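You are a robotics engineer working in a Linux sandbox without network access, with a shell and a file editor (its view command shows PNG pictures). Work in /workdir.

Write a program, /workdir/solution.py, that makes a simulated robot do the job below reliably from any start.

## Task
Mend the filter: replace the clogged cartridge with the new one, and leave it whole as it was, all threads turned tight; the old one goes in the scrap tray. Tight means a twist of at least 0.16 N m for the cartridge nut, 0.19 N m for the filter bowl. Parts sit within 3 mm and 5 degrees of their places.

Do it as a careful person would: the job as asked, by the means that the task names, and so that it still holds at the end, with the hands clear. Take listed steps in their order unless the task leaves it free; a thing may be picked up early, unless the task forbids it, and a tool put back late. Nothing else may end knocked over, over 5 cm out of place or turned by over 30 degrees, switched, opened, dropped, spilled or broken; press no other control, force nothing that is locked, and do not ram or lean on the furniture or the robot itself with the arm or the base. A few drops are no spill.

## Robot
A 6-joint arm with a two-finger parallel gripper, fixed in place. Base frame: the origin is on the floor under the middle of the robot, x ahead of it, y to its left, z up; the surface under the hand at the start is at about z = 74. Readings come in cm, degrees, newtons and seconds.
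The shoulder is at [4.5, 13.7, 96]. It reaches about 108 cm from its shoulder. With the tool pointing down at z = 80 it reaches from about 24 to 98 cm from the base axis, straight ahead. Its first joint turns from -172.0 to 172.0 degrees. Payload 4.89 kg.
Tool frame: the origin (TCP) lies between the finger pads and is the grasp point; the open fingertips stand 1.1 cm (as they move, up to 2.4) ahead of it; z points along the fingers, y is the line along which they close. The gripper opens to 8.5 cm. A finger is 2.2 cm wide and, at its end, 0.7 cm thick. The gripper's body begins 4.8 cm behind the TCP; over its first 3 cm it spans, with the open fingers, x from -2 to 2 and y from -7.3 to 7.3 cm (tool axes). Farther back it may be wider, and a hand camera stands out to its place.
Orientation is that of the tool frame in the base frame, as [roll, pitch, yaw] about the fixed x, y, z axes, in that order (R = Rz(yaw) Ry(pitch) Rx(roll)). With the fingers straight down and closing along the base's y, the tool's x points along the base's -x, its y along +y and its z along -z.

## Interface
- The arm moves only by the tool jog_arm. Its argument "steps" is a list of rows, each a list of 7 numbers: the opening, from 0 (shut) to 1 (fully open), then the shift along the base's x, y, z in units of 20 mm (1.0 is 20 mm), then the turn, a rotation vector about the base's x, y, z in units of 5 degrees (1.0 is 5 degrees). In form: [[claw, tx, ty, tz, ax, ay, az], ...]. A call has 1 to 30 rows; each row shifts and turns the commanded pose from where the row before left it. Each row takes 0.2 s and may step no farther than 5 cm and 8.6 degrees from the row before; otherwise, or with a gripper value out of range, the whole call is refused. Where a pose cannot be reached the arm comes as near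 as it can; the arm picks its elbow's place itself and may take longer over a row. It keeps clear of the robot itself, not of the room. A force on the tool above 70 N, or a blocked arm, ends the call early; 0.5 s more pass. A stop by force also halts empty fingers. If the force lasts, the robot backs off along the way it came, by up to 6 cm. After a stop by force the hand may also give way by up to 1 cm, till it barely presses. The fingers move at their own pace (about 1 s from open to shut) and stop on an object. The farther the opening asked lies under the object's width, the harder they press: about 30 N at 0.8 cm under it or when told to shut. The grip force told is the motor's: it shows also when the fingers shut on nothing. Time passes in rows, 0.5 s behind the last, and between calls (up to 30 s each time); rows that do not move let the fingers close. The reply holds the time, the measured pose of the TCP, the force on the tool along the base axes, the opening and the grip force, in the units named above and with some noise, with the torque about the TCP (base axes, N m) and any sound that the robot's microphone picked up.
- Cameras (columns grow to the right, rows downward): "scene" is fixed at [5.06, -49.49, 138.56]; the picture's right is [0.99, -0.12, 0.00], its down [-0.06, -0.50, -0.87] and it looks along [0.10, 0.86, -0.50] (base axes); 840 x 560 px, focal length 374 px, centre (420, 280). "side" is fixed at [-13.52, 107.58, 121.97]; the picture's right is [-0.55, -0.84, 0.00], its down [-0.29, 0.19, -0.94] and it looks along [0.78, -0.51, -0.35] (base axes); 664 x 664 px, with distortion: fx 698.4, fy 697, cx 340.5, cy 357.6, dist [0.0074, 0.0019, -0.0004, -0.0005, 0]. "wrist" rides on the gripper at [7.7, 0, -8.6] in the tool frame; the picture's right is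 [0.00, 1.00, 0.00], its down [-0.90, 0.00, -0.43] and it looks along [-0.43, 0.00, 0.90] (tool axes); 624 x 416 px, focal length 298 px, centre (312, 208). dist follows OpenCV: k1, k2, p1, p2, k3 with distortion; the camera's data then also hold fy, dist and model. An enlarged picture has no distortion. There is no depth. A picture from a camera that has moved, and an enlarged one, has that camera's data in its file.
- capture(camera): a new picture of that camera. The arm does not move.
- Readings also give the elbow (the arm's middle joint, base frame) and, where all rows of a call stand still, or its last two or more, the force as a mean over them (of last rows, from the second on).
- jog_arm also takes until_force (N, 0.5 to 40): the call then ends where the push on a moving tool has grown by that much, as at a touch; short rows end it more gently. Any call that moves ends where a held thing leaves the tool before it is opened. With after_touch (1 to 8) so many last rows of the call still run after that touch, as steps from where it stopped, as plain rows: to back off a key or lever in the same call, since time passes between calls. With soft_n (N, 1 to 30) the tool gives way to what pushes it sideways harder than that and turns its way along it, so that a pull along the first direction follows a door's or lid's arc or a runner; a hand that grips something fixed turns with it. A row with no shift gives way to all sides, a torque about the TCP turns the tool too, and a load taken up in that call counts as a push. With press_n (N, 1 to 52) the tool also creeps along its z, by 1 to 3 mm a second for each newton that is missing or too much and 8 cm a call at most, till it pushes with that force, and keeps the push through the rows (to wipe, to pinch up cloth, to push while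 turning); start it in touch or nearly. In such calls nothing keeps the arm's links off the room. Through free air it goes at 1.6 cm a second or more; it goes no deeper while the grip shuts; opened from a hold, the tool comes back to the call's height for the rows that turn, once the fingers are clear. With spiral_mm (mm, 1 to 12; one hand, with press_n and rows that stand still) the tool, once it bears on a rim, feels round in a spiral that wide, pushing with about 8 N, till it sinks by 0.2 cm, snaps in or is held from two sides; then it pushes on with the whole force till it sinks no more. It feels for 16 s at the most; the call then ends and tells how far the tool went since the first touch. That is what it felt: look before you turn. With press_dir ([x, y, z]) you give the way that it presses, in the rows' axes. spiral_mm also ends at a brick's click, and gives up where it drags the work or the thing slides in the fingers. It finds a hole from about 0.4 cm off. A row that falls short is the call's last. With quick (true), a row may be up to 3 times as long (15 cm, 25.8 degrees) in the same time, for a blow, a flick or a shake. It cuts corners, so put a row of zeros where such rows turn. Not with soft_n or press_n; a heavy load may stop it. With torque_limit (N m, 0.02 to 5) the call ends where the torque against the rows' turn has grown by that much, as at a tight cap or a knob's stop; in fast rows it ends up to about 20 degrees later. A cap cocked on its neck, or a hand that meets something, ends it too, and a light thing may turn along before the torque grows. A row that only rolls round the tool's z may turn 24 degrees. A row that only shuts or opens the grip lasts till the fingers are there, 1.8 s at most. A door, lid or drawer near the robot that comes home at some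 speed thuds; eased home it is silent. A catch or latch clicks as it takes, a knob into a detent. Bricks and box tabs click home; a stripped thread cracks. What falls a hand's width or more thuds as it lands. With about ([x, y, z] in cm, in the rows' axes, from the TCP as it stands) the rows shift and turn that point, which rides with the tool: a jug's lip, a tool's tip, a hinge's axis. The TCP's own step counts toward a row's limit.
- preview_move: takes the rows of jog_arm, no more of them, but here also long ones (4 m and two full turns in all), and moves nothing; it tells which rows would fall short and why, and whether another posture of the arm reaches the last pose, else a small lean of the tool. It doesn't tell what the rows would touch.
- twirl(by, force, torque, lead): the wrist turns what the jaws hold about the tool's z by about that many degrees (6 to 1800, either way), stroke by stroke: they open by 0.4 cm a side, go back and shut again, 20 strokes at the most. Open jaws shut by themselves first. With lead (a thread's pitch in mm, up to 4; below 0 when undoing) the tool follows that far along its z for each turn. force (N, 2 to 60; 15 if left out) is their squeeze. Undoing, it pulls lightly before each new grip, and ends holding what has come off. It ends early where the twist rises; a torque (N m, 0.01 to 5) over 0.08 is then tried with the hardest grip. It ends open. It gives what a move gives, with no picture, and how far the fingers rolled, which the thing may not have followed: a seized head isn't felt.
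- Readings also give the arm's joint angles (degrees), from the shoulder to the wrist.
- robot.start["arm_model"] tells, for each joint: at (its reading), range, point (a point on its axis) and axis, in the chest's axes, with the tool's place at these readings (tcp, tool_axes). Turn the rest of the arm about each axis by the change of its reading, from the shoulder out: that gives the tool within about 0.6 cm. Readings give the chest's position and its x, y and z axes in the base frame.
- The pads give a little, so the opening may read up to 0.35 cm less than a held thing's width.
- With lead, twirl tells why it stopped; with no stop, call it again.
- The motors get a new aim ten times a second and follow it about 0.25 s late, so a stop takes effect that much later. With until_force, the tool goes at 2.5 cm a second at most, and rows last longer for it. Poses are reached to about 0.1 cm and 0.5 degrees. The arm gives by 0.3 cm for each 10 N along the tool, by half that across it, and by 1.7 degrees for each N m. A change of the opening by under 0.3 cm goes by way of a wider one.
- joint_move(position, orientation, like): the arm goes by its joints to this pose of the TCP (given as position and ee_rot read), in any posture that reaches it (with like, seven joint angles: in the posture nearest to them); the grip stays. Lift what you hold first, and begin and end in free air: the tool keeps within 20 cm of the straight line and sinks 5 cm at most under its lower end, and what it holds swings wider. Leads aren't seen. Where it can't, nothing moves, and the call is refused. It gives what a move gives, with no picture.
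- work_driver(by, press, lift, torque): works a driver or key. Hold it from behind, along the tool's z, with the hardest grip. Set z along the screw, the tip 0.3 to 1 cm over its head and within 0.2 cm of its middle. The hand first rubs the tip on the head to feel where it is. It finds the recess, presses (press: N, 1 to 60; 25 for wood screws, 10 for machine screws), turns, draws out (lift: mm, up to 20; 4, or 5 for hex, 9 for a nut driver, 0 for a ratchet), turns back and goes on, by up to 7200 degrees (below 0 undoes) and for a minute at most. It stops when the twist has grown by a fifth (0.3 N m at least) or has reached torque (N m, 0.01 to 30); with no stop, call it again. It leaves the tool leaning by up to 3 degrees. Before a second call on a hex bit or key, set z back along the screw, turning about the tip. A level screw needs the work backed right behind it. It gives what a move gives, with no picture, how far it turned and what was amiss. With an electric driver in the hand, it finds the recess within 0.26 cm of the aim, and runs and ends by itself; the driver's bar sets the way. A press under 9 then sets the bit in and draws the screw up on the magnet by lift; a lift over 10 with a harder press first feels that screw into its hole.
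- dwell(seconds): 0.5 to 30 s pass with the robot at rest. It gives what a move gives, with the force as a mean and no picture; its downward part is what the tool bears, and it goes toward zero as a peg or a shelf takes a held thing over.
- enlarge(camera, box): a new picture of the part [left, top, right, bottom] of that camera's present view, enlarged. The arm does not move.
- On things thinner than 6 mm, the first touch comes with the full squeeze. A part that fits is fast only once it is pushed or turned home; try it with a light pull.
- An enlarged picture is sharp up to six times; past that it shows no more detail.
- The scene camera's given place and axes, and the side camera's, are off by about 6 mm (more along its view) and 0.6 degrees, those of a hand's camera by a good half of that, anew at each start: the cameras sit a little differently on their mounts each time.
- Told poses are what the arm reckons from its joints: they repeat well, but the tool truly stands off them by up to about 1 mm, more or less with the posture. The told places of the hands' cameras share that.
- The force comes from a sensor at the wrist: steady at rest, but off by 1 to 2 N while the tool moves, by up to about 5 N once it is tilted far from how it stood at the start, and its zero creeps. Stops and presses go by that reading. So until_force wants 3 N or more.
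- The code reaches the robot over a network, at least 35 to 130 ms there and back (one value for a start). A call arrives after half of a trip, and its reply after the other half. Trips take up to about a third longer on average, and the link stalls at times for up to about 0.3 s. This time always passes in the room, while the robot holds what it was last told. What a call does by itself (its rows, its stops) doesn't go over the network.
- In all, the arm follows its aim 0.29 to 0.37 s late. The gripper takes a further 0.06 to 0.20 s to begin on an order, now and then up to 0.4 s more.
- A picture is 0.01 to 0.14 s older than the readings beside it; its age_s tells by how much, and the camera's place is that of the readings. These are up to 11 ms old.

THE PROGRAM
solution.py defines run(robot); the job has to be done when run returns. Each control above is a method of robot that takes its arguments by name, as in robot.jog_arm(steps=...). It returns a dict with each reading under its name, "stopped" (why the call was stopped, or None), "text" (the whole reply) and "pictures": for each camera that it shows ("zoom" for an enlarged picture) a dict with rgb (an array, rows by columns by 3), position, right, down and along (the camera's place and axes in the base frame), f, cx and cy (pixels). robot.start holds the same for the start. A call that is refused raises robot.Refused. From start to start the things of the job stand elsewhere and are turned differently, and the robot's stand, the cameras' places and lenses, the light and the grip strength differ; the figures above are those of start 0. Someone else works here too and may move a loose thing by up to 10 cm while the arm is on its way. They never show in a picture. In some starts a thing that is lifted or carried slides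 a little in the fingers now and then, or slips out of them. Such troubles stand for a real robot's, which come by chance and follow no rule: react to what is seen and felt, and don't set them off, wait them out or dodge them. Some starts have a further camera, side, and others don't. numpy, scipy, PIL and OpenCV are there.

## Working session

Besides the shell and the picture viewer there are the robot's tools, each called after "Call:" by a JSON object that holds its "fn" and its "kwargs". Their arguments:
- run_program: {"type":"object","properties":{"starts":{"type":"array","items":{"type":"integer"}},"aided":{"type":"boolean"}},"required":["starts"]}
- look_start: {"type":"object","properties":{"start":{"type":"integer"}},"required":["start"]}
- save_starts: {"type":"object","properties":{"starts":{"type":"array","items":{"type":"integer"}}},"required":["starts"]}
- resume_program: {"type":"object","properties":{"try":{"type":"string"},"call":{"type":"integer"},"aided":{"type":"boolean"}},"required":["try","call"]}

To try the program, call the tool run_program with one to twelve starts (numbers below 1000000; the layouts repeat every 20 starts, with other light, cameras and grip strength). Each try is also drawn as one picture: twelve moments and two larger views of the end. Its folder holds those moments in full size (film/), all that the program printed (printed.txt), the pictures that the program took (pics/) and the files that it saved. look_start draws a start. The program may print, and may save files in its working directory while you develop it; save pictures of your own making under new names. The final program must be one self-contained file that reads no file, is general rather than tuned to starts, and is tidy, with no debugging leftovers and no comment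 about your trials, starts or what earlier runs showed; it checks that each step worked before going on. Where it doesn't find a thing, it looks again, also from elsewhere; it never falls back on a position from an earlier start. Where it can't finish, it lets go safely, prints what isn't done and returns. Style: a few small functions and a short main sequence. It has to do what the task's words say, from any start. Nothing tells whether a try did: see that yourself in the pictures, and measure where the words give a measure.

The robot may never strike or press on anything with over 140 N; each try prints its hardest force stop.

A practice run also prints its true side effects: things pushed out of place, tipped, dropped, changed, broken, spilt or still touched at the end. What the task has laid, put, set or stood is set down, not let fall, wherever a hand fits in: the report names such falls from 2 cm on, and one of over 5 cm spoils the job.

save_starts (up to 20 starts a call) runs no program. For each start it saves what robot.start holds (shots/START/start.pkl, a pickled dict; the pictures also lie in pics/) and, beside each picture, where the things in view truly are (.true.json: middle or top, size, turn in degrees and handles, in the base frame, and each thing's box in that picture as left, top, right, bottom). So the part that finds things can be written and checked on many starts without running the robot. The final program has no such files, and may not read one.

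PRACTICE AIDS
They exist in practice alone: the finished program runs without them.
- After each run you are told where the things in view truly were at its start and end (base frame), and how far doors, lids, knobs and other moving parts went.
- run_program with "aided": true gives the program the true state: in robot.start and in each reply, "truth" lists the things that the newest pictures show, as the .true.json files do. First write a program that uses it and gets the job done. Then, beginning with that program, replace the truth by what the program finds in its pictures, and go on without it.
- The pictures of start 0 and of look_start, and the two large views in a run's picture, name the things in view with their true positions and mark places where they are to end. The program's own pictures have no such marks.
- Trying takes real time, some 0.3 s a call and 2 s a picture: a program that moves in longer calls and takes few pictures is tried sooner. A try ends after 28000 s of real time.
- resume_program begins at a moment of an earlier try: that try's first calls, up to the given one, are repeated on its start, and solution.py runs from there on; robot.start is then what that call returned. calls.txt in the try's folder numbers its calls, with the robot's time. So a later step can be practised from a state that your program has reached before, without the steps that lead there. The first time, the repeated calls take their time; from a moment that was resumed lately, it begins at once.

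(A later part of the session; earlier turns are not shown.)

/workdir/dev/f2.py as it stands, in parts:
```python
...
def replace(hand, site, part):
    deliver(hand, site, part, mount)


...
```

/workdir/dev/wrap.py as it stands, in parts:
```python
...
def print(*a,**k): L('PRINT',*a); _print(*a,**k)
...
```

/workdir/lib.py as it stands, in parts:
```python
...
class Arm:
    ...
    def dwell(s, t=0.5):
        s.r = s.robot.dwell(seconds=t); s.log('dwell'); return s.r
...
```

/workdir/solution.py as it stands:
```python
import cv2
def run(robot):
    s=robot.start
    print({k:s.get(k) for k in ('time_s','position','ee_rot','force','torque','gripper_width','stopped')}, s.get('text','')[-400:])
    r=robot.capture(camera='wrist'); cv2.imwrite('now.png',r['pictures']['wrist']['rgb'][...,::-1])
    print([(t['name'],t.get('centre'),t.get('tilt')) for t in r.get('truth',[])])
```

Call:
{"fn": "resume_program", "kwargs": {"try": "058_start390", "call": 270, "aided": true}}

```text
start 390: the program ran to its end; ended at 572 s after 1 calls; force stops 0; side effects: vf nut is still touched; picture: runs/069_start390/film.png
truly, at the start (base frame, cm): new cartridge middle [48.7, 31.0, 76.7], turned 91.0 degrees; cartridge nut middle [55.9, 41.7, 83.8], turned -45.0 degrees; filter bowl middle [55.9, 41.7, 81.8], turned -45.0 degrees; clogged cartridge middle [55.9, 41.7, 80.1], turned -45.0 degrees; scrap top [45.3, 62.2, 74.4], turned -42.0 degrees
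truly, at the end (base frame, cm): new cartridge middle [55.9, 41.8, 80.1], turned 40.0 degrees; cartridge nut middle [55.9, 41.7, 84.4], turned 162.0 degrees; filter bowl middle [39.6, 39.8, 78.4], turned 16.0 degrees; clogged cartridge middle [45.4, 62.5, 77.1], turned -19.0 degrees; scrap top [45.3, 62.2, 74.4], turned -42.0 degrees; scrap tray middle [45.3, 62.2, 75.7], turned -42.0 degrees; leaflet middle [64.2, 74.1, 87.3], turned -39.0 degrees
{'time_s': 571.7, 'position': [55.85, 41.71, 85.74], 'ee_rot': [179.9, 0.0, -2.9], 'force': [0.4, 0.0, 0.0], 'torque': [0.05, 0.07, 0.01], 'gripper_width': 2.41, 'stopped': None} : 571.7
position: [55.85, 41.71, 85.74]
ee_rot: [179.9, 0.0, -2.9]
force: [0.4, 0.0, 0.0]
torque: [0.05, 0.07, 0.01]
gripper_width: 2.41
grasp_force: 37.5
joint angles: [28.1, 30.6, 0.0, 94.7, 125.2, 90.1, -149.1]
elbow: [24.8, 10.8, 132.61]
joints allow a turn about the tool's z of: [320.0, -20.0]
chest position: [-0.02, 0.01, 95.99]
chest axes: [[1.0, 0.0, 0.0], [0.0, 1.0, 0.0], [0.0, 0.0, 1.0]]
[('new cartridge', [55.9, 41.8, 80.1], 0), ('cartridge nut', [55.9, 41.7, 84.4], 0), ('filter bowl', [39.6, 39.8, 78.4], 0), ('clogged cartridge', [45.4, 62.5, 77.1], 0), ('scrap', None, None), ('scrap tray', [45.3, 62.2, 75.7], 0), ('leaflet', [64.2, 74.1, 87.3], 0)]
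```

```bash
cd /workdir && grep -h -A5 "cnut lower<put_on" runs/059_start390/log.txt runs/059_start398/log.txt | cut -c1-260; for d in runs/05[0-7]_*; do grep -H "cnut comes_free<put_on" $d/log.txt 2>/dev/null | head -1 | cut -c1-220; done | head -60
```

```text
284 cnut lower<put_on<mount t601.9 p[55.92, 41.7, 86.12] r[179.9, 0.2, -3.5] F[0.6, -0.4, 0.2] Tz0.0 w2.48 g38 stopped in row 18: the force on the tool changed by as much as was asked; the commanded pose now lies on the r
285 cnut stroke<put_on<mount t602.9 p[55.92, 41.7, 86.12] r[179.9, 0.2, -3.5] F[0.2, -0.4, 0.0] Tz0.01 w2.48 g38
286 cnut stroke<put_on<mount t609.6 p[55.92, 41.74, 86.07] r[179.8, 0.0, 48.2] F[0.8, -0.3, -3.4] Tz0.0 w2.48 g38
287 cnut comes_free<put_on<mount t610.6 p[55.92, 41.74, 86.07] r[179.9, 0.0, 48.2] F[1.9, -0.1, -14.0] Tz0.0 w2.48 g38
288 cnut comes_free<put_on<mount t611.5 p[55.92, 41.74, 86.07] r[179.9, 0.0, 48.3] F[-0.9, -1.1, -5.1] Tz0.0 w2.48 g38
   = comes_free 0.0 cpu0.0
--
276 cnut lower<put_on<mount t566.1 p[59.41, 45.26, 86.18] r[-179.9, -0.1, -2.9] F[-0.4, -1.3, 0.1] Tz0.0 w2.39 g36 stopped in row 18: the force on the tool changed by as much as was asked; the commanded pose now lies on the r
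277 cnut stroke<put_on<mount t567.0 p[59.41, 45.26, 86.18] r[-179.9, -0.1, -2.9] F[-0.5, -0.9, 0.5] Tz0.0 w2.39 g36
278 cnut stroke<put_on<mount t572.9 p[59.41, 45.25, 86.09] r[-180.0, 0.0, 49.1] F[-0.6, -1.0, -3.4] Tz0.01 w2.39 g36
279 cnut comes_free<put_on<mount t573.7 p[59.41, 45.25, 86.09] r[-180.0, 0.0, 49.1] F[0.9, -0.7, -13.2] Tz-0.03 w2.39 g36
280 cnut comes_free<put_on<mount t574.6 p[59.41, 45.25, 86.09] r[-180.0, 0.0, 49.2] F[-1.2, -1.6, -4.6] Tz-0.03 w2.39 g36
   = comes_free 0.0 cpu0.0
runs/050_start372/log.txt:227 cnut comes_free<put_on<mount t455.0 p[70.11, 34.65, 86.22] r[-179.9, -0.2, 37.7] F[0.9, -0.3, -12.6] Tz0.0 w2.4 g44
runs/050_start376/log.txt:221 cnut comes_free<put_on<mount t455.9 p[55.9, 41.72, 85.96] r[179.9, 0.1, 48.4] F[0.1, 0.9, -13.0] Tz-0.02 w2.47 g35
runs/050_start377/log.txt:226 cnut comes_free<put_on<mount t466.8 p[66.43, 45.25, 85.93] r[179.9, 0.2, 46.1] F[2.4, -2.4, -9.3] Tz-0.02 w2.48 g33
runs/050_start378/log.txt:282 cnut comes_free<put_on<mount t581.4 p[59.48, 45.27, 86.02] r[179.8, 0.0, 49.3] F[0.7, 0.2, -13.2] Tz-0.01 w2.44 g30
runs/050_start379/log.txt:226 cnut comes_free<put_on<mount t427.6 p[66.46, 52.34, 85.93] r[-180.0, 0.2, 51.1] F[0.2, 0.5, -11.5] Tz-0.01 w2.48 g43
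runs/050_start380/log.txt:380 cnut comes_free<put_on<mount t843.3 p[62.92, 55.87, 86.01] r[-179.9, 0.2, 54.3] F[0.8, 1.3, -11.6] Tz-0.02 w2.45 g38
runs/050_start381/log.txt:239 cnut comes_free<put_on<mount t513.3 p[62.9, 41.75, 86.0] r[-180.0, -0.1, 45.0] F[1.3, 0.4, -13.7] Tz0.01 w2.49 g43
runs/050_start382/log.txt:319 cnut comes_free<put_on<mount t648.9 p[70.01, 41.76, 85.86] r[-179.9, -0.1, 43.1] F[1.3, -0.1, -12.4] Tz0.0 w2.4 g33
runs/050_start383/log.txt:225 cnut comes_free<put_on<mount t439.4 p[66.46, 45.21, 85.91] r[180.0, 0.0, 46.6] F[1.3, 0.7, -11.9] Tz0.0 w2.47 g28
runs/050_start384/log.txt:234 cnut comes_free<put_on<mount t496.0 p[66.53, 45.2, 85.99] r[-179.9, 0.2, 46.5] F[0.6, 0.5, -15.5] Tz-0.02 w2.48 g38
runs/050_start385/log.txt:225 cnut comes_free<put_on<mount t470.5 p[77.15, 41.67, 86.07] r[179.9, -0.1, 40.8] F[0.5, -0.2, -10.3] Tz0.01 w2.48 g34
runs/050_start386/log.txt:336 cnut comes_free<put_on<mount t725.9 p[70.11, 48.78, 86.09] r[-179.9, 0.0, 47.7] F[1.0, 0.1, -12.9] Tz0.03 w2.41 g36
runs/052_start380/log.txt:247 cnut comes_free<put_on<mount t506.4 p[62.94, 55.88, 86.0] r[-180.0, 0.1, 54.8] F[1.3, 0.7, -12.0] Tz-0.04 w2.45 g38
runs/052_start382/log.txt:323 cnut comes_free<put_on<mount t685.5 p[70.02, 41.75, 86.0] r[180.0, 0.0, 42.8] F[2.0, -0.5, -12.1] Tz-0.02 w2.4 g33
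runs/057_start100/log.txt:320 cnut comes_free<put_on<mount t666.8 p[62.89, 55.9, 85.95] r[180.0, 0.4, 54.8] F[-2.9, -2.7, -9.9] Tz0.01 w2.4 g39
runs/057_start101/log.txt:335 cnut comes_free<put_on<mount t702.3 p[62.94, 41.72, 86.07] r[-179.8, 0.3, 45.1] F[1.0, -0.2, -12.8] Tz-0.03 w2.49 g37
runs/057_start102/log.txt:250 cnut comes_free<put_on<mount t507.1 p[69.99, 41.72, 86.02] r[179.8, 0.1, 43.4] F[0.6, 0.3, -12.9] Tz-0.01 w2.41 g29
runs/057_start24/log.txt:340 cnut comes_free<put_on<mount t702.1 p[66.49, 45.27, 86.06] r[179.9, -0.3, 46.8] F[0.8, 0.4, -12.7] Tz-0.01 w2.48 g32
runs/057_start25/log.txt:255 cnut comes_free<put_on<mount t512.2 p[77.09, 41.73, 86.08] r[-179.9, 0.0, 40.7] F[3.9, 0.2, -9.8] Tz0.03 w2.5 g39
runs/057_start26/log.txt:254 cnut comes_free<put_on<mount t523.2 p[70.01, 48.81, 85.32] r[-179.9, -0.1, 47.1] F[0.2, 3.6, -8.9] Tz0.04 w2.39 g37
runs/057_start27/log.txt:304 cnut comes_free<put_on<mount t611.4 p[62.93, 41.77, 85.97] r[179.8, 0.1, 45.2] F[0.2, 1.0, -12.5] Tz-0.04 w2.43 g31
runs/057_start31/log.txt:288 cnut comes_free<put_on<mount t618.3 p[66.52, 52.3, 85.97] r[179.9, -0.2, 51.0] F[4.9, 3.3, -9.6] Tz-0.01 w2.4 g37
runs/057_start33/log.txt:475 cnut comes_free<put_on<mount t1112.8 p[55.9, 48.77, 86.0] r[179.8, 0.0, 52.9] F[0.3, 0.7, -12.2] Tz-0.02 w2.48 g32
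```

```bash
cd /workdir && awk 'NR>=150 && NR<=300 {printf "%s:%s:%s  ", $1,$2,substr($4,1,3)} NR%10==0 && NR>=150 && NR<=300 {print ""}' runs/058_start390/calls.txt; tail -1 runs/058_start390/calls.txt
```

```text
150:275.3:jog  
151:280.7:jog  152:285.2:jog  153:287.0:jog  154:289.5:jog  155:290.5:jog  156:292.1:jog  157:292.2:cap  158:297.1:jog  159:297.3:cap  160:300.5:jog  
161:301.4:jog  162:303.0:jog  163:303.9:jog  164:304.9:jog  165:308.8:jog  166:310.4:jog  167:312.6:jog  168:315.3:jog  169:315.4:cap  170:316.4:jog  
171:321.8:jog  172:326.4:jog  173:328.2:jog  174:330.6:jog  175:331.6:jog  176:333.7:jog  177:335.2:jog  178:335.4:cap  179:336.4:jog  180:336.5:cap  
181:339.9:jog  182:340.1:cap  183:348.3:jog  184:348.4:cap  185:352.7:jog  186:352.9:cap  187:354.9:jog  188:357.1:jog  189:357.2:cap  190:367.4:jog  
191:367.6:cap  192:371.8:jog  193:371.9:cap  194:373.2:jog  195:374.6:jog  196:376.9:jog  197:378.5:jog  198:380.0:jog  199:384.4:jog  200:386.0:jog  
201:388.7:jog  202:394.5:jog  203:395.4:jog  204:402.1:jog  205:405.4:jog  206:406.8:jog  207:408.1:jog  208:409.7:jog  209:414.4:jog  210:415.3:jog  
211:416.7:jog  212:421.5:jog  213:423.4:jog  214:423.6:cap  215:431.8:jog  216:431.9:cap  217:437.6:jog  218:437.8:cap  219:439.2:jog  220:440.7:jog  
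221:442.5:jog  222:444.2:jog  223:445.6:jog  224:449.9:jog  225:451.6:jog  226:454.3:jog  227:460.3:jog  228:461.2:jog  229:466.5:jog  230:467.4:jog  
231:473.5:jog  232:474.4:jog  233:475.8:jog  234:480.6:jog  235:485.9:jog  236:491.3:jog  237:492.7:jog  238:495.4:jog  239:496.4:jog  240:499.5:jog  
241:501.1:jog  242:501.3:cap  243:510.3:jog  244:510.4:cap  245:516.3:jog  246:516.6:cap  247:518.0:jog  248:519.6:jog  249:521.4:jog  250:522.9:jog  
251:524.3:jog  252:528.7:jog  253:530.2:jog  254:531.6:jog  255:532.8:jog  256:534.1:jog  257:538.8:jog  258:539.8:jog  259:543.0:jog  260:544.5:jog  
261:546.7:jog  262:548.2:jog  263:549.6:jog  264:553.9:jog  265:555.5:jog  266:558.2:jog  267:565.0:jog  268:565.9:jog  269:570.6:jog  270:571.6:jog  
271:577.5:jog  272:578.5:jog  273:579.8:jog  274:584.3:jog  275:589.9:jog  276:595.0:jog  277:596.4:jog  278:599.2:jog  279:600.1:jog  280:603.3:jog  
281:604.8:jog  282:605.0:cap  283:615.8:jog  284:616.0:cap  285:621.8:jog  286:622.0:cap  287:623.5:jog  288:625.1:jog  289:626.8:jog  290:628.4:jog  
291:629.7:jog  292:634.1:jog  293:635.6:jog  294:637.0:jog  295:638.1:jog  296:639.5:jog  297:644.1:jog  298:645.1:jog  299:648.2:jog  300:649.6:jog  
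426 969.7 s jog_arm
```

```bash
cd /workdir && cp dev/final.py solution.py && python -c "import solution" && cmp solution.py dev/final.py
```

```text
(no output)
```

Call:
{"fn": "run_program", "kwargs": {"starts": [399,400,401,402,403,404,405,406,407,408,409,410]}}

```text
start 399: the program ran to its end; ended at 730 s after 343 calls; force stops 0; side effects: none; picture: runs/070_start399/film.png
truly, at the start (base frame, cm): new cartridge middle [73.1, 40.4, 76.7], turned 40.0 degrees; cartridge nut middle [66.5, 52.3, 83.8], turned -45.0 degrees; filter bowl middle [66.5, 52.3, 81.8], turned -45.0 degrees; clogged cartridge middle [66.5, 52.3, 80.1], turned -45.0 degrees; scrap top [55.9, 72.8, 74.4], turned -42.0 degrees
truly, at the end (base frame, cm): new cartridge middle [66.4, 52.3, 80.1], turned -110.0 degrees; cartridge nut middle [66.5, 52.3, 83.8], turned 48.0 degrees; filter bowl middle [66.5, 52.3, 81.8], turned -162.0 degrees; clogged cartridge middle [55.9, 73.0, 77.1], turned -24.0 degrees; scrap top [55.9, 72.8, 74.4], turned -42.0 degrees; scrap tray middle [55.9, 72.8, 75.7], turned -42.0 degrees

start 400: the program ran to its end; ended at 744 s after 338 calls; force stops 0; side effects: none; picture: runs/070_start400/film.png
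truly, at the start (base frame, cm): new cartridge middle [59.7, 44.3, 76.7], turned 164.0 degrees; cartridge nut middle [62.9, 55.9, 83.8], turned -45.0 degrees; filter bowl middle [62.9, 55.9, 81.8], turned -45.0 degrees; clogged cartridge middle [62.9, 55.9, 80.1], turned -45.0 degrees; scrap top [52.3, 76.4, 74.4], turned -42.0 degrees
truly, at the end (base frame, cm): new cartridge middle [62.9, 55.9, 80.1], turned -15.0 degrees; cartridge nut middle [62.9, 55.9, 83.8], turned 49.0 degrees; filter bowl middle [62.9, 55.9, 81.8], turned -170.0 degrees; clogged cartridge middle [52.5, 76.4, 77.1], turned -21.0 degrees; scrap top [52.3, 76.4, 74.4], turned -42.0 degrees; scrap tray middle [52.3, 76.4, 75.7], turned -42.0 degrees

start 401: the program ran to its end; ended at 722 s after 340 calls; force stops 0; side effects: none; picture: runs/070_start401/film.png
truly, at the start (base frame, cm): new cartridge middle [79.4, 37.8, 76.7], turned 1.0 degrees; cartridge nut middle [62.9, 41.7, 83.8], turned -45.0 degrees; filter bowl middle [62.9, 41.7, 81.8], turned -45.0 degrees; clogged cartridge middle [62.9, 41.7, 80.1], turned -45.0 degrees; scrap top [52.3, 62.2, 74.4], turned -42.0 degrees
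truly, at the end (base frame, cm): new cartridge middle [63.0, 41.8, 80.1], turned -161.0 degrees; cartridge nut middle [62.9, 41.7, 83.8], turned 50.0 degrees; filter bowl middle [62.9, 41.7, 81.8], turned -162.0 degrees; clogged cartridge middle [52.4, 62.4, 77.1], turned -21.0 degrees; scrap top [52.3, 62.2, 74.4], turned -42.0 degrees; scrap tray middle [52.3, 62.2, 75.7], turned -42.0 degrees

start 402: the program ran to its end; ended at 762 s after 343 calls; force stops 0; side effects: none; picture: runs/070_start402/film.png
truly, at the start (base frame, cm): new cartridge middle [89.3, 33.8, 76.7], turned 28.0 degrees; cartridge nut middle [70.0, 41.7, 83.8], turned -45.0 degrees; filter bowl middle [70.0, 41.7, 81.8], turned -45.0 degrees; clogged cartridge middle [70.0, 41.7, 80.1], turned -45.0 degrees; scrap top [59.4, 62.2, 74.4], turned -42.0 degrees
truly, at the end (base frame, cm): new cartridge middle [70.0, 41.7, 80.1], turned -133.0 degrees; cartridge nut middle [70.0, 41.7, 83.8], turned 35.0 degrees; filter bowl middle [70.0, 41.7, 81.8], turned -163.0 degrees; clogged cartridge middle [59.3, 62.5, 77.1], turned -22.0 degrees; scrap top [59.4, 62.2, 74.4], turned -42.0 degrees; scrap tray middle [59.4, 62.2, 75.7], turned -42.0 degrees

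start 403: the program ran to its end; ended at 872 s after 381 calls; force stops 0; side effects: none; picture: runs/070_start403/film.png
truly, at the start (base frame, cm): new cartridge middle [69.4, 24.3, 76.7], turned -125.0 degrees; cartridge nut middle [66.5, 45.3, 83.8], turned -45.0 degrees; filter bowl middle [66.5, 45.3, 81.8], turned -45.0 degrees; clogged cartridge middle [66.5, 45.3, 80.1], turned -45.0 degrees
truly, at the end (base frame, cm): new cartridge middle [66.4, 45.3, 80.1], turned 80.0 degrees; cartridge nut middle [66.5, 45.3, 83.8], turned 154.0 degrees; filter bowl middle [66.5, 45.3, 81.8], turned -167.0 degrees; clogged cartridge middle [56.2, 66.0, 77.1], turned -22.0 degrees; scrap top [55.9, 65.8, 74.4], turned -42.0 degrees; scrap tray middle [55.9, 65.8, 75.7], turned -42.0 degrees
cartridge nut: it is not where it was seen

start 404: the program ran to its end; ended at 734 s after 340 calls; force stops 0; side effects: none; picture: runs/070_start404/film.png
truly, at the start (base frame, cm): new cartridge middle [84.3, 40.1, 76.7], turned 127.0 degrees; cartridge nut middle [66.5, 45.3, 83.8], turned -45.0 degrees; filter bowl middle [66.5, 45.3, 81.8], turned -45.0 degrees; clogged cartridge middle [66.5, 45.3, 80.1], turned -45.0 degrees; scrap top [55.9, 65.8, 74.4], turned -42.0 degrees
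truly, at the end (base frame, cm): new cartridge middle [66.4, 45.3, 80.1], turned -34.0 degrees; cartridge nut middle [66.5, 45.3, 83.8], turned 46.0 degrees; filter bowl middle [66.5, 45.3, 81.8], turned -168.0 degrees; clogged cartridge middle [56.0, 65.8, 77.1], turned -23.0 degrees; scrap top [55.9, 65.8, 74.4], turned -42.0 degrees; scrap tray middle [55.9, 65.8, 75.7], turned -42.0 degrees

start 405: the program ran to its end; ended at 807 s after 366 calls; force stops 0; side effects: none; picture: runs/070_start405/film.png
truly, at the start (base frame, cm): new cartridge middle [71.3, 35.8, 76.7], turned 94.0 degrees; cartridge nut middle [77.1, 41.7, 83.8], turned -45.0 degrees; filter bowl middle [77.1, 41.7, 81.8], turned -45.0 degrees; clogged cartridge middle [77.1, 41.7, 80.1], turned -45.0 degrees; scrap top [66.5, 62.2, 74.4], turned -42.0 degrees
truly, at the end (base frame, cm): new cartridge middle [77.1, 41.7, 80.1], turned -83.0 degrees; cartridge nut middle [77.1, 41.7, 83.8], turned 54.0 degrees; filter bowl middle [77.1, 41.7, 81.8], turned -166.0 degrees; clogged cartridge middle [66.8, 62.5, 77.1], turned -30.0 degrees; scrap top [66.5, 62.2, 74.4], turned -42.0 degrees; scrap tray middle [66.5, 62.2, 75.7], turned -42.0 degrees
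new cartridge: it was hemmed in
cartridge nut: it is not where it was seen

start 406: the program ran to its end; ended at 754 s after 342 calls; force stops 0; side effects: none; picture: runs/070_start406/film.png
truly, at the start (base frame, cm): new cartridge middle [78.1, 31.6, 76.7], turned 150.0 degrees; cartridge nut middle [70.0, 48.8, 83.8], turned -45.0 degrees; filter bowl middle [70.0, 48.8, 81.8], turned -45.0 degrees; clogged cartridge middle [70.0, 48.8, 80.1], turned -45.0 degrees; scrap top [59.4, 69.3, 74.4], turned -42.0 degrees
truly, at the end (base frame, cm): new cartridge middle [70.1, 48.8, 80.1], turned -8.0 degrees; cartridge nut middle [70.0, 48.8, 83.8], turned 46.0 degrees; filter bowl middle [70.0, 48.8, 81.8], turned -168.0 degrees; clogged cartridge middle [59.3, 69.5, 77.1], turned -23.0 degrees; scrap top [59.4, 69.3, 74.4], turned -42.0 degrees; scrap tray middle [59.4, 69.3, 75.7], turned -42.0 degrees

start 407: the program ran to its end; ended at 717 s after 341 calls; force stops 0; side effects: none; picture: runs/070_start407/film.png
truly, at the start (base frame, cm): new cartridge middle [75.4, 30.4, 76.7], turned 71.0 degrees; cartridge nut middle [62.9, 41.7, 83.8], turned -45.0 degrees; filter bowl middle [62.9, 41.7, 81.8], turned -45.0 degrees; clogged cartridge middle [62.9, 41.7, 80.1], turned -45.0 degrees; scrap top [52.3, 62.2, 74.4], turned -42.0 degrees; scrap tray middle [52.3, 62.2, 75.7], turned -42.0 degrees
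truly, at the end (base frame, cm): new cartridge middle [63.0, 41.8, 80.1], turned -86.0 degrees; cartridge nut middle [62.9, 41.7, 83.8], turned 45.0 degrees; filter bowl middle [62.9, 41.7, 81.8], turned -160.0 degrees; clogged cartridge middle [52.6, 62.5, 77.1], turned -21.0 degrees; scrap top [52.3, 62.2, 74.4], turned -42.0 degrees; scrap tray middle [52.3, 62.2, 75.7], turned -42.0 degrees

start 408: the program ran to its end; ended at 710 s after 341 calls; force stops 0; side effects: none; picture: runs/070_start408/film.png
truly, at the start (base frame, cm): new cartridge middle [50.5, 42.6, 76.7], turned 165.0 degrees; cartridge nut middle [62.9, 34.6, 83.8], turned -45.0 degrees; filter bowl middle [62.9, 34.6, 81.8], turned -45.0 degrees; clogged cartridge middle [62.9, 34.6, 80.1], turned -45.0 degrees; scrap top [52.3, 55.2, 74.4], turned -42.0 degrees; scrap tray middle [52.3, 55.2, 75.7], turned -42.0 degrees
truly, at the end (base frame, cm): new cartridge middle [62.9, 34.7, 80.1], turned -37.0 degrees; cartridge nut middle [62.9, 34.6, 83.8], turned 41.0 degrees; filter bowl middle [62.9, 34.6, 81.8], turned -166.0 degrees; clogged cartridge middle [52.5, 55.4, 77.1], turned -18.0 degrees; scrap top [52.3, 55.2, 74.4], turned -42.0 degrees; scrap tray middle [52.3, 55.2, 75.7], turned -42.0 degrees

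start 409: the program ran to its end; ended at 731 s after 339 calls; force stops 0; side effects: none; picture: runs/070_start409/film.png
truly, at the start (base frame, cm): new cartridge middle [51.1, 36.7, 76.7], turned 43.0 degrees; cartridge nut middle [59.4, 45.3, 83.8], turned -45.0 degrees; filter bowl middle [59.4, 45.3, 81.8], turned -45.0 degrees; clogged cartridge middle [59.4, 45.3, 80.1], turned -45.0 degrees; scrap top [48.8, 65.8, 74.4], turned -42.0 degrees
truly, at the end (base frame, cm): new cartridge middle [59.4, 45.2, 80.1], turned -125.0 degrees; cartridge nut middle [59.4, 45.3, 83.8], turned 49.0 degrees; filter bowl middle [59.4, 45.3, 81.8], turned -166.0 degrees; clogged cartridge middle [48.9, 66.1, 77.1], turned -21.0 degrees; scrap top [48.8, 65.8, 74.4], turned -42.0 degrees; scrap tray middle [48.8, 65.8, 75.7], turned -42.0 degrees

start 410: the program ran to its end; ended at 745 s after 343 calls; force stops 0; side effects: none; picture: runs/070_start410/film.png
truly, at the start (base frame, cm): new cartridge middle [48.7, 31.0, 76.7], turned 91.0 degrees; cartridge nut middle [55.9, 41.7, 83.8], turned -45.0 degrees; filter bowl middle [55.9, 41.7, 81.8], turned -45.0 degrees; clogged cartridge middle [55.9, 41.7, 80.1], turned -45.0 degrees; scrap top [45.3, 62.2, 74.4], turned -42.0 degrees
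truly, at the end (base frame, cm): new cartridge middle [55.9, 41.7, 80.1], turned -48.0 degrees; cartridge nut middle [55.9, 41.7, 83.8], turned 52.0 degrees; filter bowl middle [55.9, 41.7, 81.8], turned -161.0 degrees; clogged cartridge middle [45.4, 62.5, 77.1], turned -21.0 degrees; scrap top [45.3, 62.2, 74.4], turned -42.0 degrees; scrap tray middle [45.3, 62.2, 75.7], turned -42.0 degrees
```

```bash
cd /workdir && grep -n twirl runs/070_start403/calls.txt runs/070_start404/calls.txt; ls dev; grep -h "cnut tighten" runs/057_start*/log.txt | cut -c1-420 | head -30
```

```text
runs/070_start403/calls.txt:320:320 716.9 s twirl
runs/070_start403/calls.txt:378:378 866.0 s twirl
runs/070_start404/calls.txt:280:280 581.4 s twirl
runs/070_start404/calls.txt:337:337 728.8 s twirl
aided.py
bowlwall.py
brief.py
build.sh
cand.py
crop.py
data.py
drops.py
dump.pkl
dump.py
ev.pkl
ev.py
ev_a.pkl
ev_b.pkl
evalb.py
evalp.py
evalv.py
evtray.py
f2.py
f3.py
farput.py
final.py
final_v1.py
final_v10.py
final_v2.py
final_v3.py
final_v4.py
final_v5.py
final_v6.py
final_v7.py
final_v8.py
final_v9.py
fit.py
gather.py
hemmed.py
o1.py
o2.py
o3.py
oldput.py
probe.py
px.pkl
px.py
px2.py
res243.py
showb.py
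shown.py
showv.py
slips.py
stats.py
sv.py
t1.py
t2.py
t3.py
t4.py
t5.py
t6.py
t7.py
tint.py
trayang.py
traydrop.py
vis.py
wrap.py
374 cnut tighten<mount t797.7 p[62.9, 55.97, 85.54] r[180.0, 0.1, -80.2] F[-0.28, 0.52, 0.58] Tz0.02 w3.72 g0 fingers rolled: 21.0 strokes: 2 stopped: the twist at the wrist rose to the torque asked for
389 cnut tighten<mount t827.9 p[62.95, 41.66, 85.54] r[180.0, 0.0, -79.4] F[-0.09, 0.13, 0.11] Tz0.01 w3.75 g0 fingers rolled: 9.0 strokes: 2 stopped: the twist at the wrist rose to the torque asked for
304 cnut tighten<mount t632.5 p[70.04, 41.76, 85.56] r[-180.0, -0.1, -62.8] F[-0.33, 0.32, 0.17] Tz0.0 w3.74 g0 fingers rolled: 30.0 strokes: 2 stopped: the twist at the wrist rose to the torque asked for
394 cnut tighten<mount t823.6 p[66.47, 45.31, 85.56] r[180.0, 0.2, -77.1] F[-0.22, 0.08, -0.35] Tz0.0 w3.72 g0 fingers rolled: 9.0 strokes: 2 stopped: the twist at the wrist rose to the torque asked for
309 cnut tighten<mount t640.3 p[77.08, 41.71, 85.55] r[-180.0, 0.2, -86.7] F[-0.54, 0.41, 1.22] Tz0.0 w3.71 g0 fingers rolled: 9.0 strokes: 2 stopped: the twist at the wrist rose to the torque asked for
308 cnut tighten<mount t650.0 p[69.97, 48.78, 85.46] r[180.0, -0.1, -86.8] F[0.19, 0.39, 0.85] Tz0.03 w3.72 g0 fingers rolled: 22.0 strokes: 2 stopped: the twist at the wrist rose to the torque asked for
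358 cnut tighten<mount t742.5 p[62.9, 41.74, 85.49] r[179.9, 0.1, -74.0] F[0.39, 0.47, -0.24] Tz-0.01 w3.72 g0 fingers rolled: 7.0 strokes: 2 stopped: the twist at the wrist rose to the torque asked for
342 cnut tighten<mount t750.3 p[66.5, 52.32, 85.56] r[179.9, -0.1, -67.6] F[0.29, 0.15, -0.26] Tz-0.01 w3.76 g0 fingers rolled: 8.0 strokes: 2 stopped: the twist at the wrist rose to the torque asked for
529 cnut tighten<mount t1244.2 p[55.89, 48.78, 85.48] r[179.9, 0.2, -72.4] F[-0.5, 0.67, 0.55] Tz-0.01 w3.74 g0 fingers rolled: 7.0 strokes: 2 stopped: the twist at the wrist rose to the torque asked for
```

View /workdir/runs/070_start403/film.png

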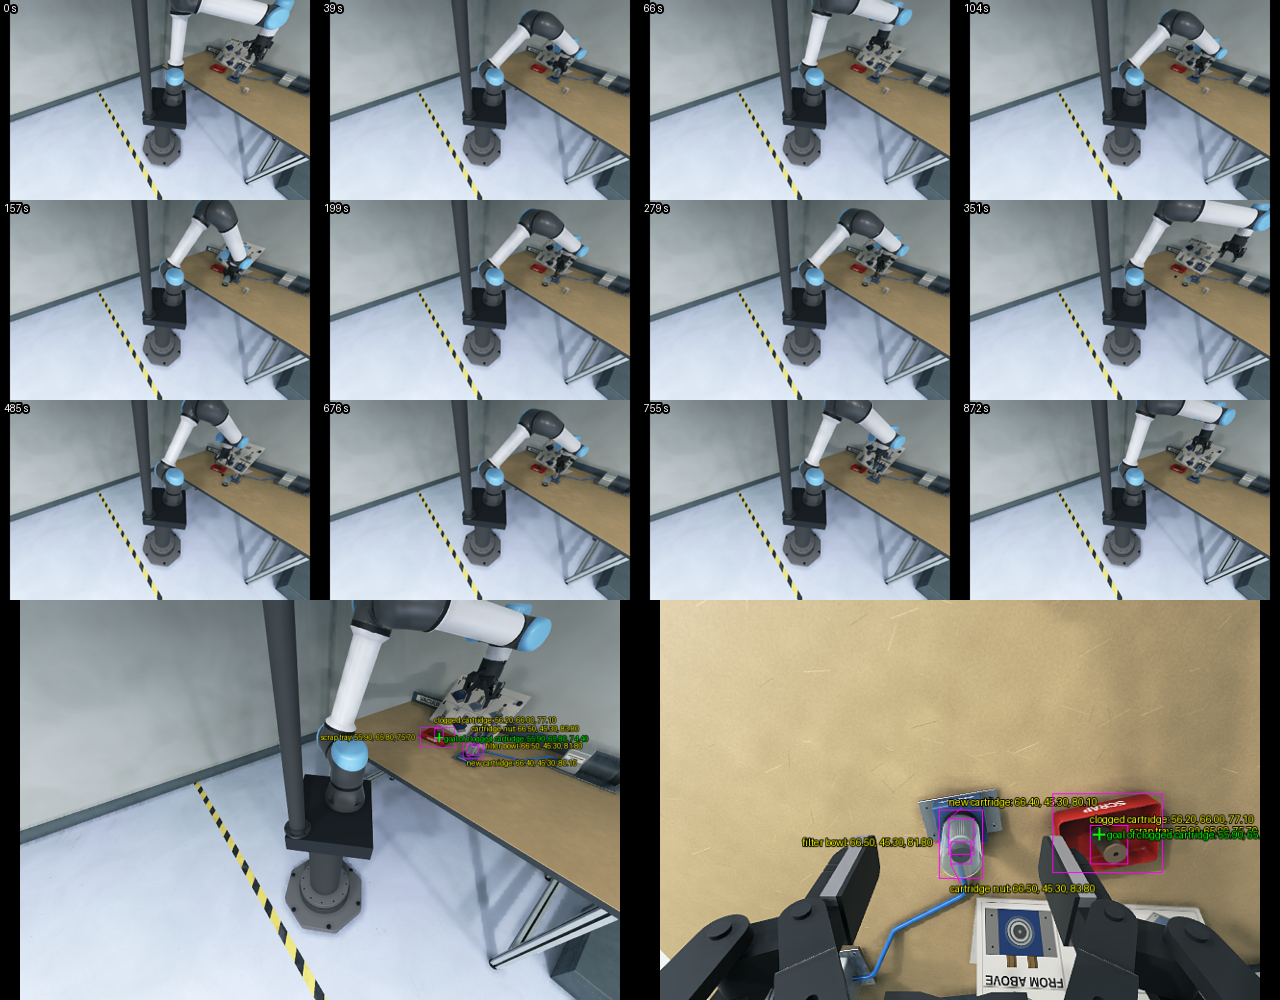

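```bash
cd /workdir && cat > solution.py <<'E'
import numpy as np
def run(robot):
    s=robot.start
    print(s['position'],s['ee_rot'],s['gripper_width'],s['text'][-200:].replace('\n',' | '))
    r=robot.jog_arm(steps=[[0,0,0,0,0,0,0]])
    r=robot.dwell(seconds=1); t0=r['torque'][2]
    def nut():
        c=robot.capture(camera='wrist')
        return [(t.get('centre'),t.get('turn',t.get('turned'))) for t in c['truth'] if t['name']=='cartridge nut']
    print('w',r['gripper_width'],'t0',t0,nut())
    for i in range(12):
        r=robot.jog_arm(steps=[[0,0,0,0,0,0,-0.2]])
        print(i,r['ee_rot'][2],round(r['torque'][2]-t0,3),nut())
        if abs(r['torque'][2]-t0)>0.33: break
E
```

```text
(no output)
```

Call:
{"fn": "resume_program", "kwargs": {"try": "070_start403", "call": 320, "aided": true}}

```text
start 403: the program ran to its end; ended at 723 s after 7 calls; force stops 0; side effects: vf nut is still touched; picture: runs/071_start403/film.png
truly, at the start (base frame, cm): new cartridge middle [69.4, 24.3, 76.7], turned -125.0 degrees; cartridge nut middle [66.5, 45.3, 83.8], turned -45.0 degrees; filter bowl middle [66.5, 45.3, 81.8], turned -45.0 degrees; clogged cartridge middle [66.5, 45.3, 80.1], turned -45.0 degrees
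truly, at the end (base frame, cm): new cartridge middle [66.4, 45.3, 80.1], turned 80.0 degrees; cartridge nut middle [66.5, 45.3, 83.8], turned 154.0 degrees; filter bowl middle [55.8, 35.3, 78.4], turned 1.0 degrees; clogged cartridge middle [56.2, 66.0, 77.1], turned -22.0 degrees; scrap top [55.9, 65.8, 74.4], turned -42.0 degrees; scrap tray middle [55.9, 65.8, 75.7], turned -42.0 degrees; leaflet middle [76.6, 80.5, 87.3], turned -59.0 degrees
[66.47, 45.23, 85.49] [180.0, 0.1, -70.1] 3.74  126.99] | chest position: [0.0, -0.01, 96.01] | chest axes: [[1.0, 0.0, 0.0], [0.0, 1.0, 0.0], [0.0, 0.0, 1.0]] | fingers rolled: 7.0 | strokes: 2 | stopped: the twist at the wrist rose to the torque asked for
w 2.41 t0 0.0 [([66.5, 45.3, 83.8], None)]
0 -70.5 0.28 [([66.5, 45.3, 83.8], None)]
1 -71.6 0.4 [([66.5, 45.3, 83.8], None)]
```

```bash
cd /workdir && cp dev/final.py solution.py && python -c "import solution" && cmp solution.py dev/final.py
```

```text
(no output)
```

Call:
{"fn": "run_program", "kwargs": {"starts": [411,412,413,414,415,416,417,418,419,420,421,422]}}

```text
start 411: the program ran to its end; ended at 763 s after 340 calls; force stops 0; side effects: none; picture: runs/072_start411/film.png
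truly, at the start (base frame, cm): new cartridge middle [54.7, 49.1, 76.7], turned -136.0 degrees; cartridge nut middle [66.5, 52.3, 83.8], turned -45.0 degrees; filter bowl middle [66.5, 52.3, 81.8], turned -45.0 degrees; clogged cartridge middle [66.5, 52.3, 80.1], turned -45.0 degrees; scrap top [55.9, 72.8, 74.4], turned -42.0 degrees
truly, at the end (base frame, cm): new cartridge middle [66.5, 52.4, 80.1], turned 49.0 degrees; cartridge nut middle [66.5, 52.3, 83.8], turned 41.0 degrees; filter bowl middle [66.5, 52.3, 81.8], turned -160.0 degrees; clogged cartridge middle [56.2, 73.0, 77.1], turned -22.0 degrees; scrap top [55.9, 72.8, 74.4], turned -42.0 degrees; scrap tray middle [55.9, 72.8, 75.7], turned -42.0 degrees

start 412: the program ran to its end; ended at 767 s after 347 calls; force stops 0; side effects: none; picture: runs/072_start412/film.png
truly, at the start (base frame, cm): new cartridge middle [55.5, 34.4, 76.7], turned -179.0 degrees; cartridge nut middle [70.0, 34.6, 83.8], turned -45.0 degrees; filter bowl middle [70.0, 34.6, 81.8], turned -45.0 degrees; clogged cartridge middle [70.0, 34.6, 80.1], turned -45.0 degrees; scrap top [59.4, 55.2, 74.4], turned -42.0 degrees
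truly, at the end (base frame, cm): new cartridge middle [69.9, 34.7, 80.1], turned 4.0 degrees; cartridge nut middle [70.0, 34.6, 83.8], turned 51.0 degrees; filter bowl middle [70.0, 34.6, 81.8], turned -162.0 degrees; clogged cartridge middle [59.7, 55.5, 77.1], turned -20.0 degrees; scrap top [59.4, 55.2, 74.4], turned -42.0 degrees; scrap tray middle [59.4, 55.2, 75.7], turned -42.0 degrees
filter bowl: it is not where it was seen

start 413: the program ran to its end; ended at 735 s after 346 calls; force stops 0; side effects: none; picture: runs/072_start413/film.png
truly, at the start (base frame, cm): new cartridge middle [62.2, 56.2, 76.7], turned -36.0 degrees; cartridge nut middle [55.9, 48.8, 83.8], turned -45.0 degrees; filter bowl middle [55.9, 48.8, 81.8], turned -45.0 degrees; clogged cartridge middle [55.9, 48.8, 80.1], turned -45.0 degrees; scrap top [45.3, 69.3, 74.4], turned -42.0 degrees
truly, at the end (base frame, cm): new cartridge middle [55.9, 48.8, 80.1], turned 143.0 degrees; cartridge nut middle [55.9, 48.8, 83.8], turned 45.0 degrees; filter bowl middle [55.9, 48.8, 81.8], turned -167.0 degrees; clogged cartridge middle [45.5, 69.5, 77.1], turned -21.0 degrees; scrap top [45.3, 69.3, 74.4], turned -42.0 degrees; scrap tray middle [45.3, 69.3, 75.7], turned -42.0 degrees

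start 414: the program ran to its end; ended at 1033 s after 451 calls; force stops 0; side effects: none; picture: runs/072_start414/film.png
truly, at the start (base frame, cm): new cartridge middle [82.9, 26.2, 76.7], turned -5.0 degrees; cartridge nut middle [70.0, 41.7, 83.8], turned -45.0 degrees; filter bowl middle [70.0, 41.7, 81.8], turned -45.0 degrees; clogged cartridge middle [70.0, 41.7, 80.1], turned -45.0 degrees; scrap top [59.4, 62.2, 74.4], turned -42.0 degrees
truly, at the end (base frame, cm): new cartridge middle [70.0, 41.8, 80.1], turned 76.0 degrees; cartridge nut middle [70.0, 41.7, 83.8], turned 174.0 degrees; filter bowl middle [70.0, 41.7, 81.8], turned -165.0 degrees; clogged cartridge middle [59.6, 62.5, 77.1], turned -22.0 degrees; scrap top [59.4, 62.2, 74.4], turned -42.0 degrees; scrap tray middle [59.4, 62.2, 75.7], turned -42.0 degrees
cartridge nut: it slipped out of the fingers
cartridge nut: it stood on its head
cartridge nut: it lay on its side
new cartridge: it is not where it was seen

start 415: the program ran to its end; ended at 756 s after 337 calls; force stops 0; side effects: none; picture: runs/072_start415/film.png
truly, at the start (base frame, cm): new cartridge middle [66.0, 26.4, 76.7], turned 81.0 degrees; cartridge nut middle [55.9, 48.8, 83.8], turned -45.0 degrees; filter bowl middle [55.9, 48.8, 81.8], turned -45.0 degrees; clogged cartridge middle [55.9, 48.8, 80.1], turned -45.0 degrees
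truly, at the end (base frame, cm): new cartridge middle [55.9, 48.8, 80.1], turned -71.0 degrees; cartridge nut middle [55.9, 48.8, 83.8], turned 50.0 degrees; filter bowl middle [55.9, 48.8, 81.8], turned -167.0 degrees; clogged cartridge middle [45.2, 69.6, 77.1], turned -21.0 degrees; scrap top [45.3, 69.3, 74.4], turned -42.0 degrees; scrap tray middle [45.3, 69.3, 75.7], turned -42.0 degrees

start 416: the program ran to its end; ended at 809 s after 366 calls; force stops 0; side effects: none; picture: runs/072_start416/film.png
truly, at the start (base frame, cm): new cartridge middle [55.9, 30.1, 76.7], turned -74.0 degrees; cartridge nut middle [55.9, 41.7, 83.8], turned -45.0 degrees; filter bowl middle [55.9, 41.7, 81.8], turned -45.0 degrees; clogged cartridge middle [55.9, 41.7, 80.1], turned -45.0 degrees; scrap top [45.3, 62.2, 74.4], turned -42.0 degrees
truly, at the end (base frame, cm): new cartridge middle [55.9, 41.7, 80.1], turned 65.0 degrees; cartridge nut middle [55.9, 41.7, 83.8], turned -12.0 degrees; filter bowl middle [55.9, 41.7, 81.8], turned -167.0 degrees; clogged cartridge middle [45.4, 62.5, 77.1], turned -20.0 degrees; scrap top [45.3, 62.2, 74.4], turned -42.0 degrees; scrap tray middle [45.3, 62.2, 75.7], turned -42.0 degrees
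cartridge nut: it is not where it was seen
cartridge nut: it was hemmed in

start 417: the program ran to its end; ended at 761 s after 351 calls; force stops 0; side effects: none; picture: runs/072_start417/film.png
truly, at the start (base frame, cm): new cartridge middle [53.9, 35.6, 76.7], turned 38.0 degrees; cartridge nut middle [66.5, 45.3, 83.8], turned -45.0 degrees; filter bowl middle [66.5, 45.3, 81.8], turned -45.0 degrees; clogged cartridge middle [66.5, 45.3, 80.1], turned -45.0 degrees; scrap top [55.9, 65.8, 74.4], turned -42.0 degrees
truly, at the end (base frame, cm): new cartridge middle [66.5, 45.3, 80.1], turned -126.0 degrees; cartridge nut middle [66.5, 45.3, 83.8], turned 49.0 degrees; filter bowl middle [66.5, 45.3, 81.8], turned -167.0 degrees; clogged cartridge middle [56.1, 66.2, 77.1], turned -23.0 degrees; scrap top [55.9, 65.8, 74.4], turned -42.0 degrees; scrap tray middle [55.9, 65.8, 75.7], turned -42.0 degrees
new cartridge: it is not where it was seen

start 418: the program ran to its end; ended at 850 s after 395 calls; force stops 0; side effects: none; picture: runs/072_start418/film.png
truly, at the start (base frame, cm): new cartridge middle [71.1, 23.9, 76.7], turned -98.0 degrees; cartridge nut middle [59.4, 45.3, 83.8], turned -45.0 degrees; filter bowl middle [59.4, 45.3, 81.8], turned -45.0 degrees; clogged cartridge middle [59.4, 45.3, 80.1], turned -45.0 degrees; scrap top [48.8, 65.8, 74.4], turned -42.0 degrees
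truly, at the end (base frame, cm): new cartridge middle [59.4, 45.3, 80.1], turned -146.0 degrees; cartridge nut middle [59.4, 45.3, 83.8], turned 49.0 degrees; filter bowl middle [59.4, 45.3, 81.8], turned -155.0 degrees; clogged cartridge middle [48.8, 66.0, 77.1], turned -21.0 degrees; scrap top [48.8, 65.8, 74.4], turned -42.0 degrees; scrap tray middle [48.8, 65.8, 75.7], turned -42.0 degrees
new cartridge: it slipped out of the fingers
new cartridge: it lay on its side

start 419: the program ran to its end; ended at 696 s after 342 calls; force stops 0; side effects: none; picture: runs/072_start419/film.png
truly, at the start (base frame, cm): new cartridge middle [73.1, 40.4, 76.7], turned 40.0 degrees; cartridge nut middle [66.5, 52.3, 83.8], turned -45.0 degrees; filter bowl middle [66.5, 52.3, 81.8], turned -45.0 degrees; clogged cartridge middle [66.5, 52.3, 80.1], turned -45.0 degrees; scrap top [55.9, 72.8, 74.4], turned -42.0 degrees
truly, at the end (base frame, cm): new cartridge middle [66.5, 52.3, 80.1], turned -120.0 degrees; cartridge nut middle [66.5, 52.3, 83.8], turned 48.0 degrees; filter bowl middle [66.5, 52.3, 81.8], turned -169.0 degrees; clogged cartridge middle [55.8, 73.1, 77.1], turned -23.0 degrees; scrap top [55.9, 72.8, 74.4], turned -42.0 degrees; scrap tray middle [55.9, 72.8, 75.7], turned -42.0 degrees

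start 420: the program ran to its end; ended at 704 s after 340 calls; force stops 0; side effects: none; picture: runs/072_start420/film.png
truly, at the start (base frame, cm): new cartridge middle [59.7, 44.3, 76.7], turned 164.0 degrees; cartridge nut middle [62.9, 55.9, 83.8], turned -45.0 degrees; filter bowl middle [62.9, 55.9, 81.8], turned -45.0 degrees; clogged cartridge middle [62.9, 55.9, 80.1], turned -45.0 degrees; scrap top [52.3, 76.4, 74.4], turned -42.0 degrees
truly, at the end (base frame, cm): new cartridge middle [62.9, 55.9, 80.1], turned -43.0 degrees; cartridge nut middle [62.9, 55.9, 83.8], turned 38.0 degrees; filter bowl middle [62.9, 55.9, 81.8], turned -169.0 degrees; clogged cartridge middle [52.5, 76.6, 77.1], turned -23.0 degrees; scrap top [52.3, 76.4, 74.4], turned -42.0 degrees; scrap tray middle [52.3, 76.4, 75.7], turned -42.0 degrees

start 421: the program ran to its end; ended at 773 s after 345 calls; force stops 0; side effects: none; picture: runs/072_start421/film.png
truly, at the start (base frame, cm): new cartridge middle [79.4, 37.8, 76.7], turned 1.0 degrees; cartridge nut middle [62.9, 41.7, 83.8], turned -45.0 degrees; filter bowl middle [62.9, 41.7, 81.8], turned -45.0 degrees; clogged cartridge middle [62.9, 41.7, 80.1], turned -45.0 degrees; scrap top [52.3, 62.2, 74.4], turned -42.0 degrees
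truly, at the end (base frame, cm): new cartridge middle [62.9, 41.8, 80.1], turned -162.0 degrees; cartridge nut middle [62.9, 41.7, 83.8], turned 41.0 degrees; filter bowl middle [62.9, 41.7, 81.8], turned -165.0 degrees; clogged cartridge middle [52.4, 62.5, 77.1], turned -21.0 degrees; scrap top [52.3, 62.2, 74.4], turned -42.0 degrees; scrap tray middle [52.3, 62.2, 75.7], turned -42.0 degrees

start 422: the program ran to its end; ended at 710 s after 344 calls; force stops 0; side effects: none; picture: runs/072_start422/film.png
truly, at the start (base frame, cm): new cartridge middle [89.3, 33.8, 76.7], turned 28.0 degrees; cartridge nut middle [70.0, 41.7, 83.8], turned -45.0 degrees; filter bowl middle [70.0, 41.7, 81.8], turned -45.0 degrees; clogged cartridge middle [70.0, 41.7, 80.1], turned -45.0 degrees; scrap top [59.4, 62.2, 74.4], turned -42.0 degrees
truly, at the end (base frame, cm): new cartridge middle [70.0, 41.7, 80.1], turned -133.0 degrees; cartridge nut middle [70.0, 41.7, 83.8], turned 43.0 degrees; filter bowl middle [70.0, 41.7, 81.8], turned -167.0 degrees; clogged cartridge middle [59.5, 62.4, 77.1], turned -22.0 degrees; scrap top [59.4, 62.2, 74.4], turned -42.0 degrees; scrap tray middle [59.4, 62.2, 75.7], turned -42.0 degrees
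```

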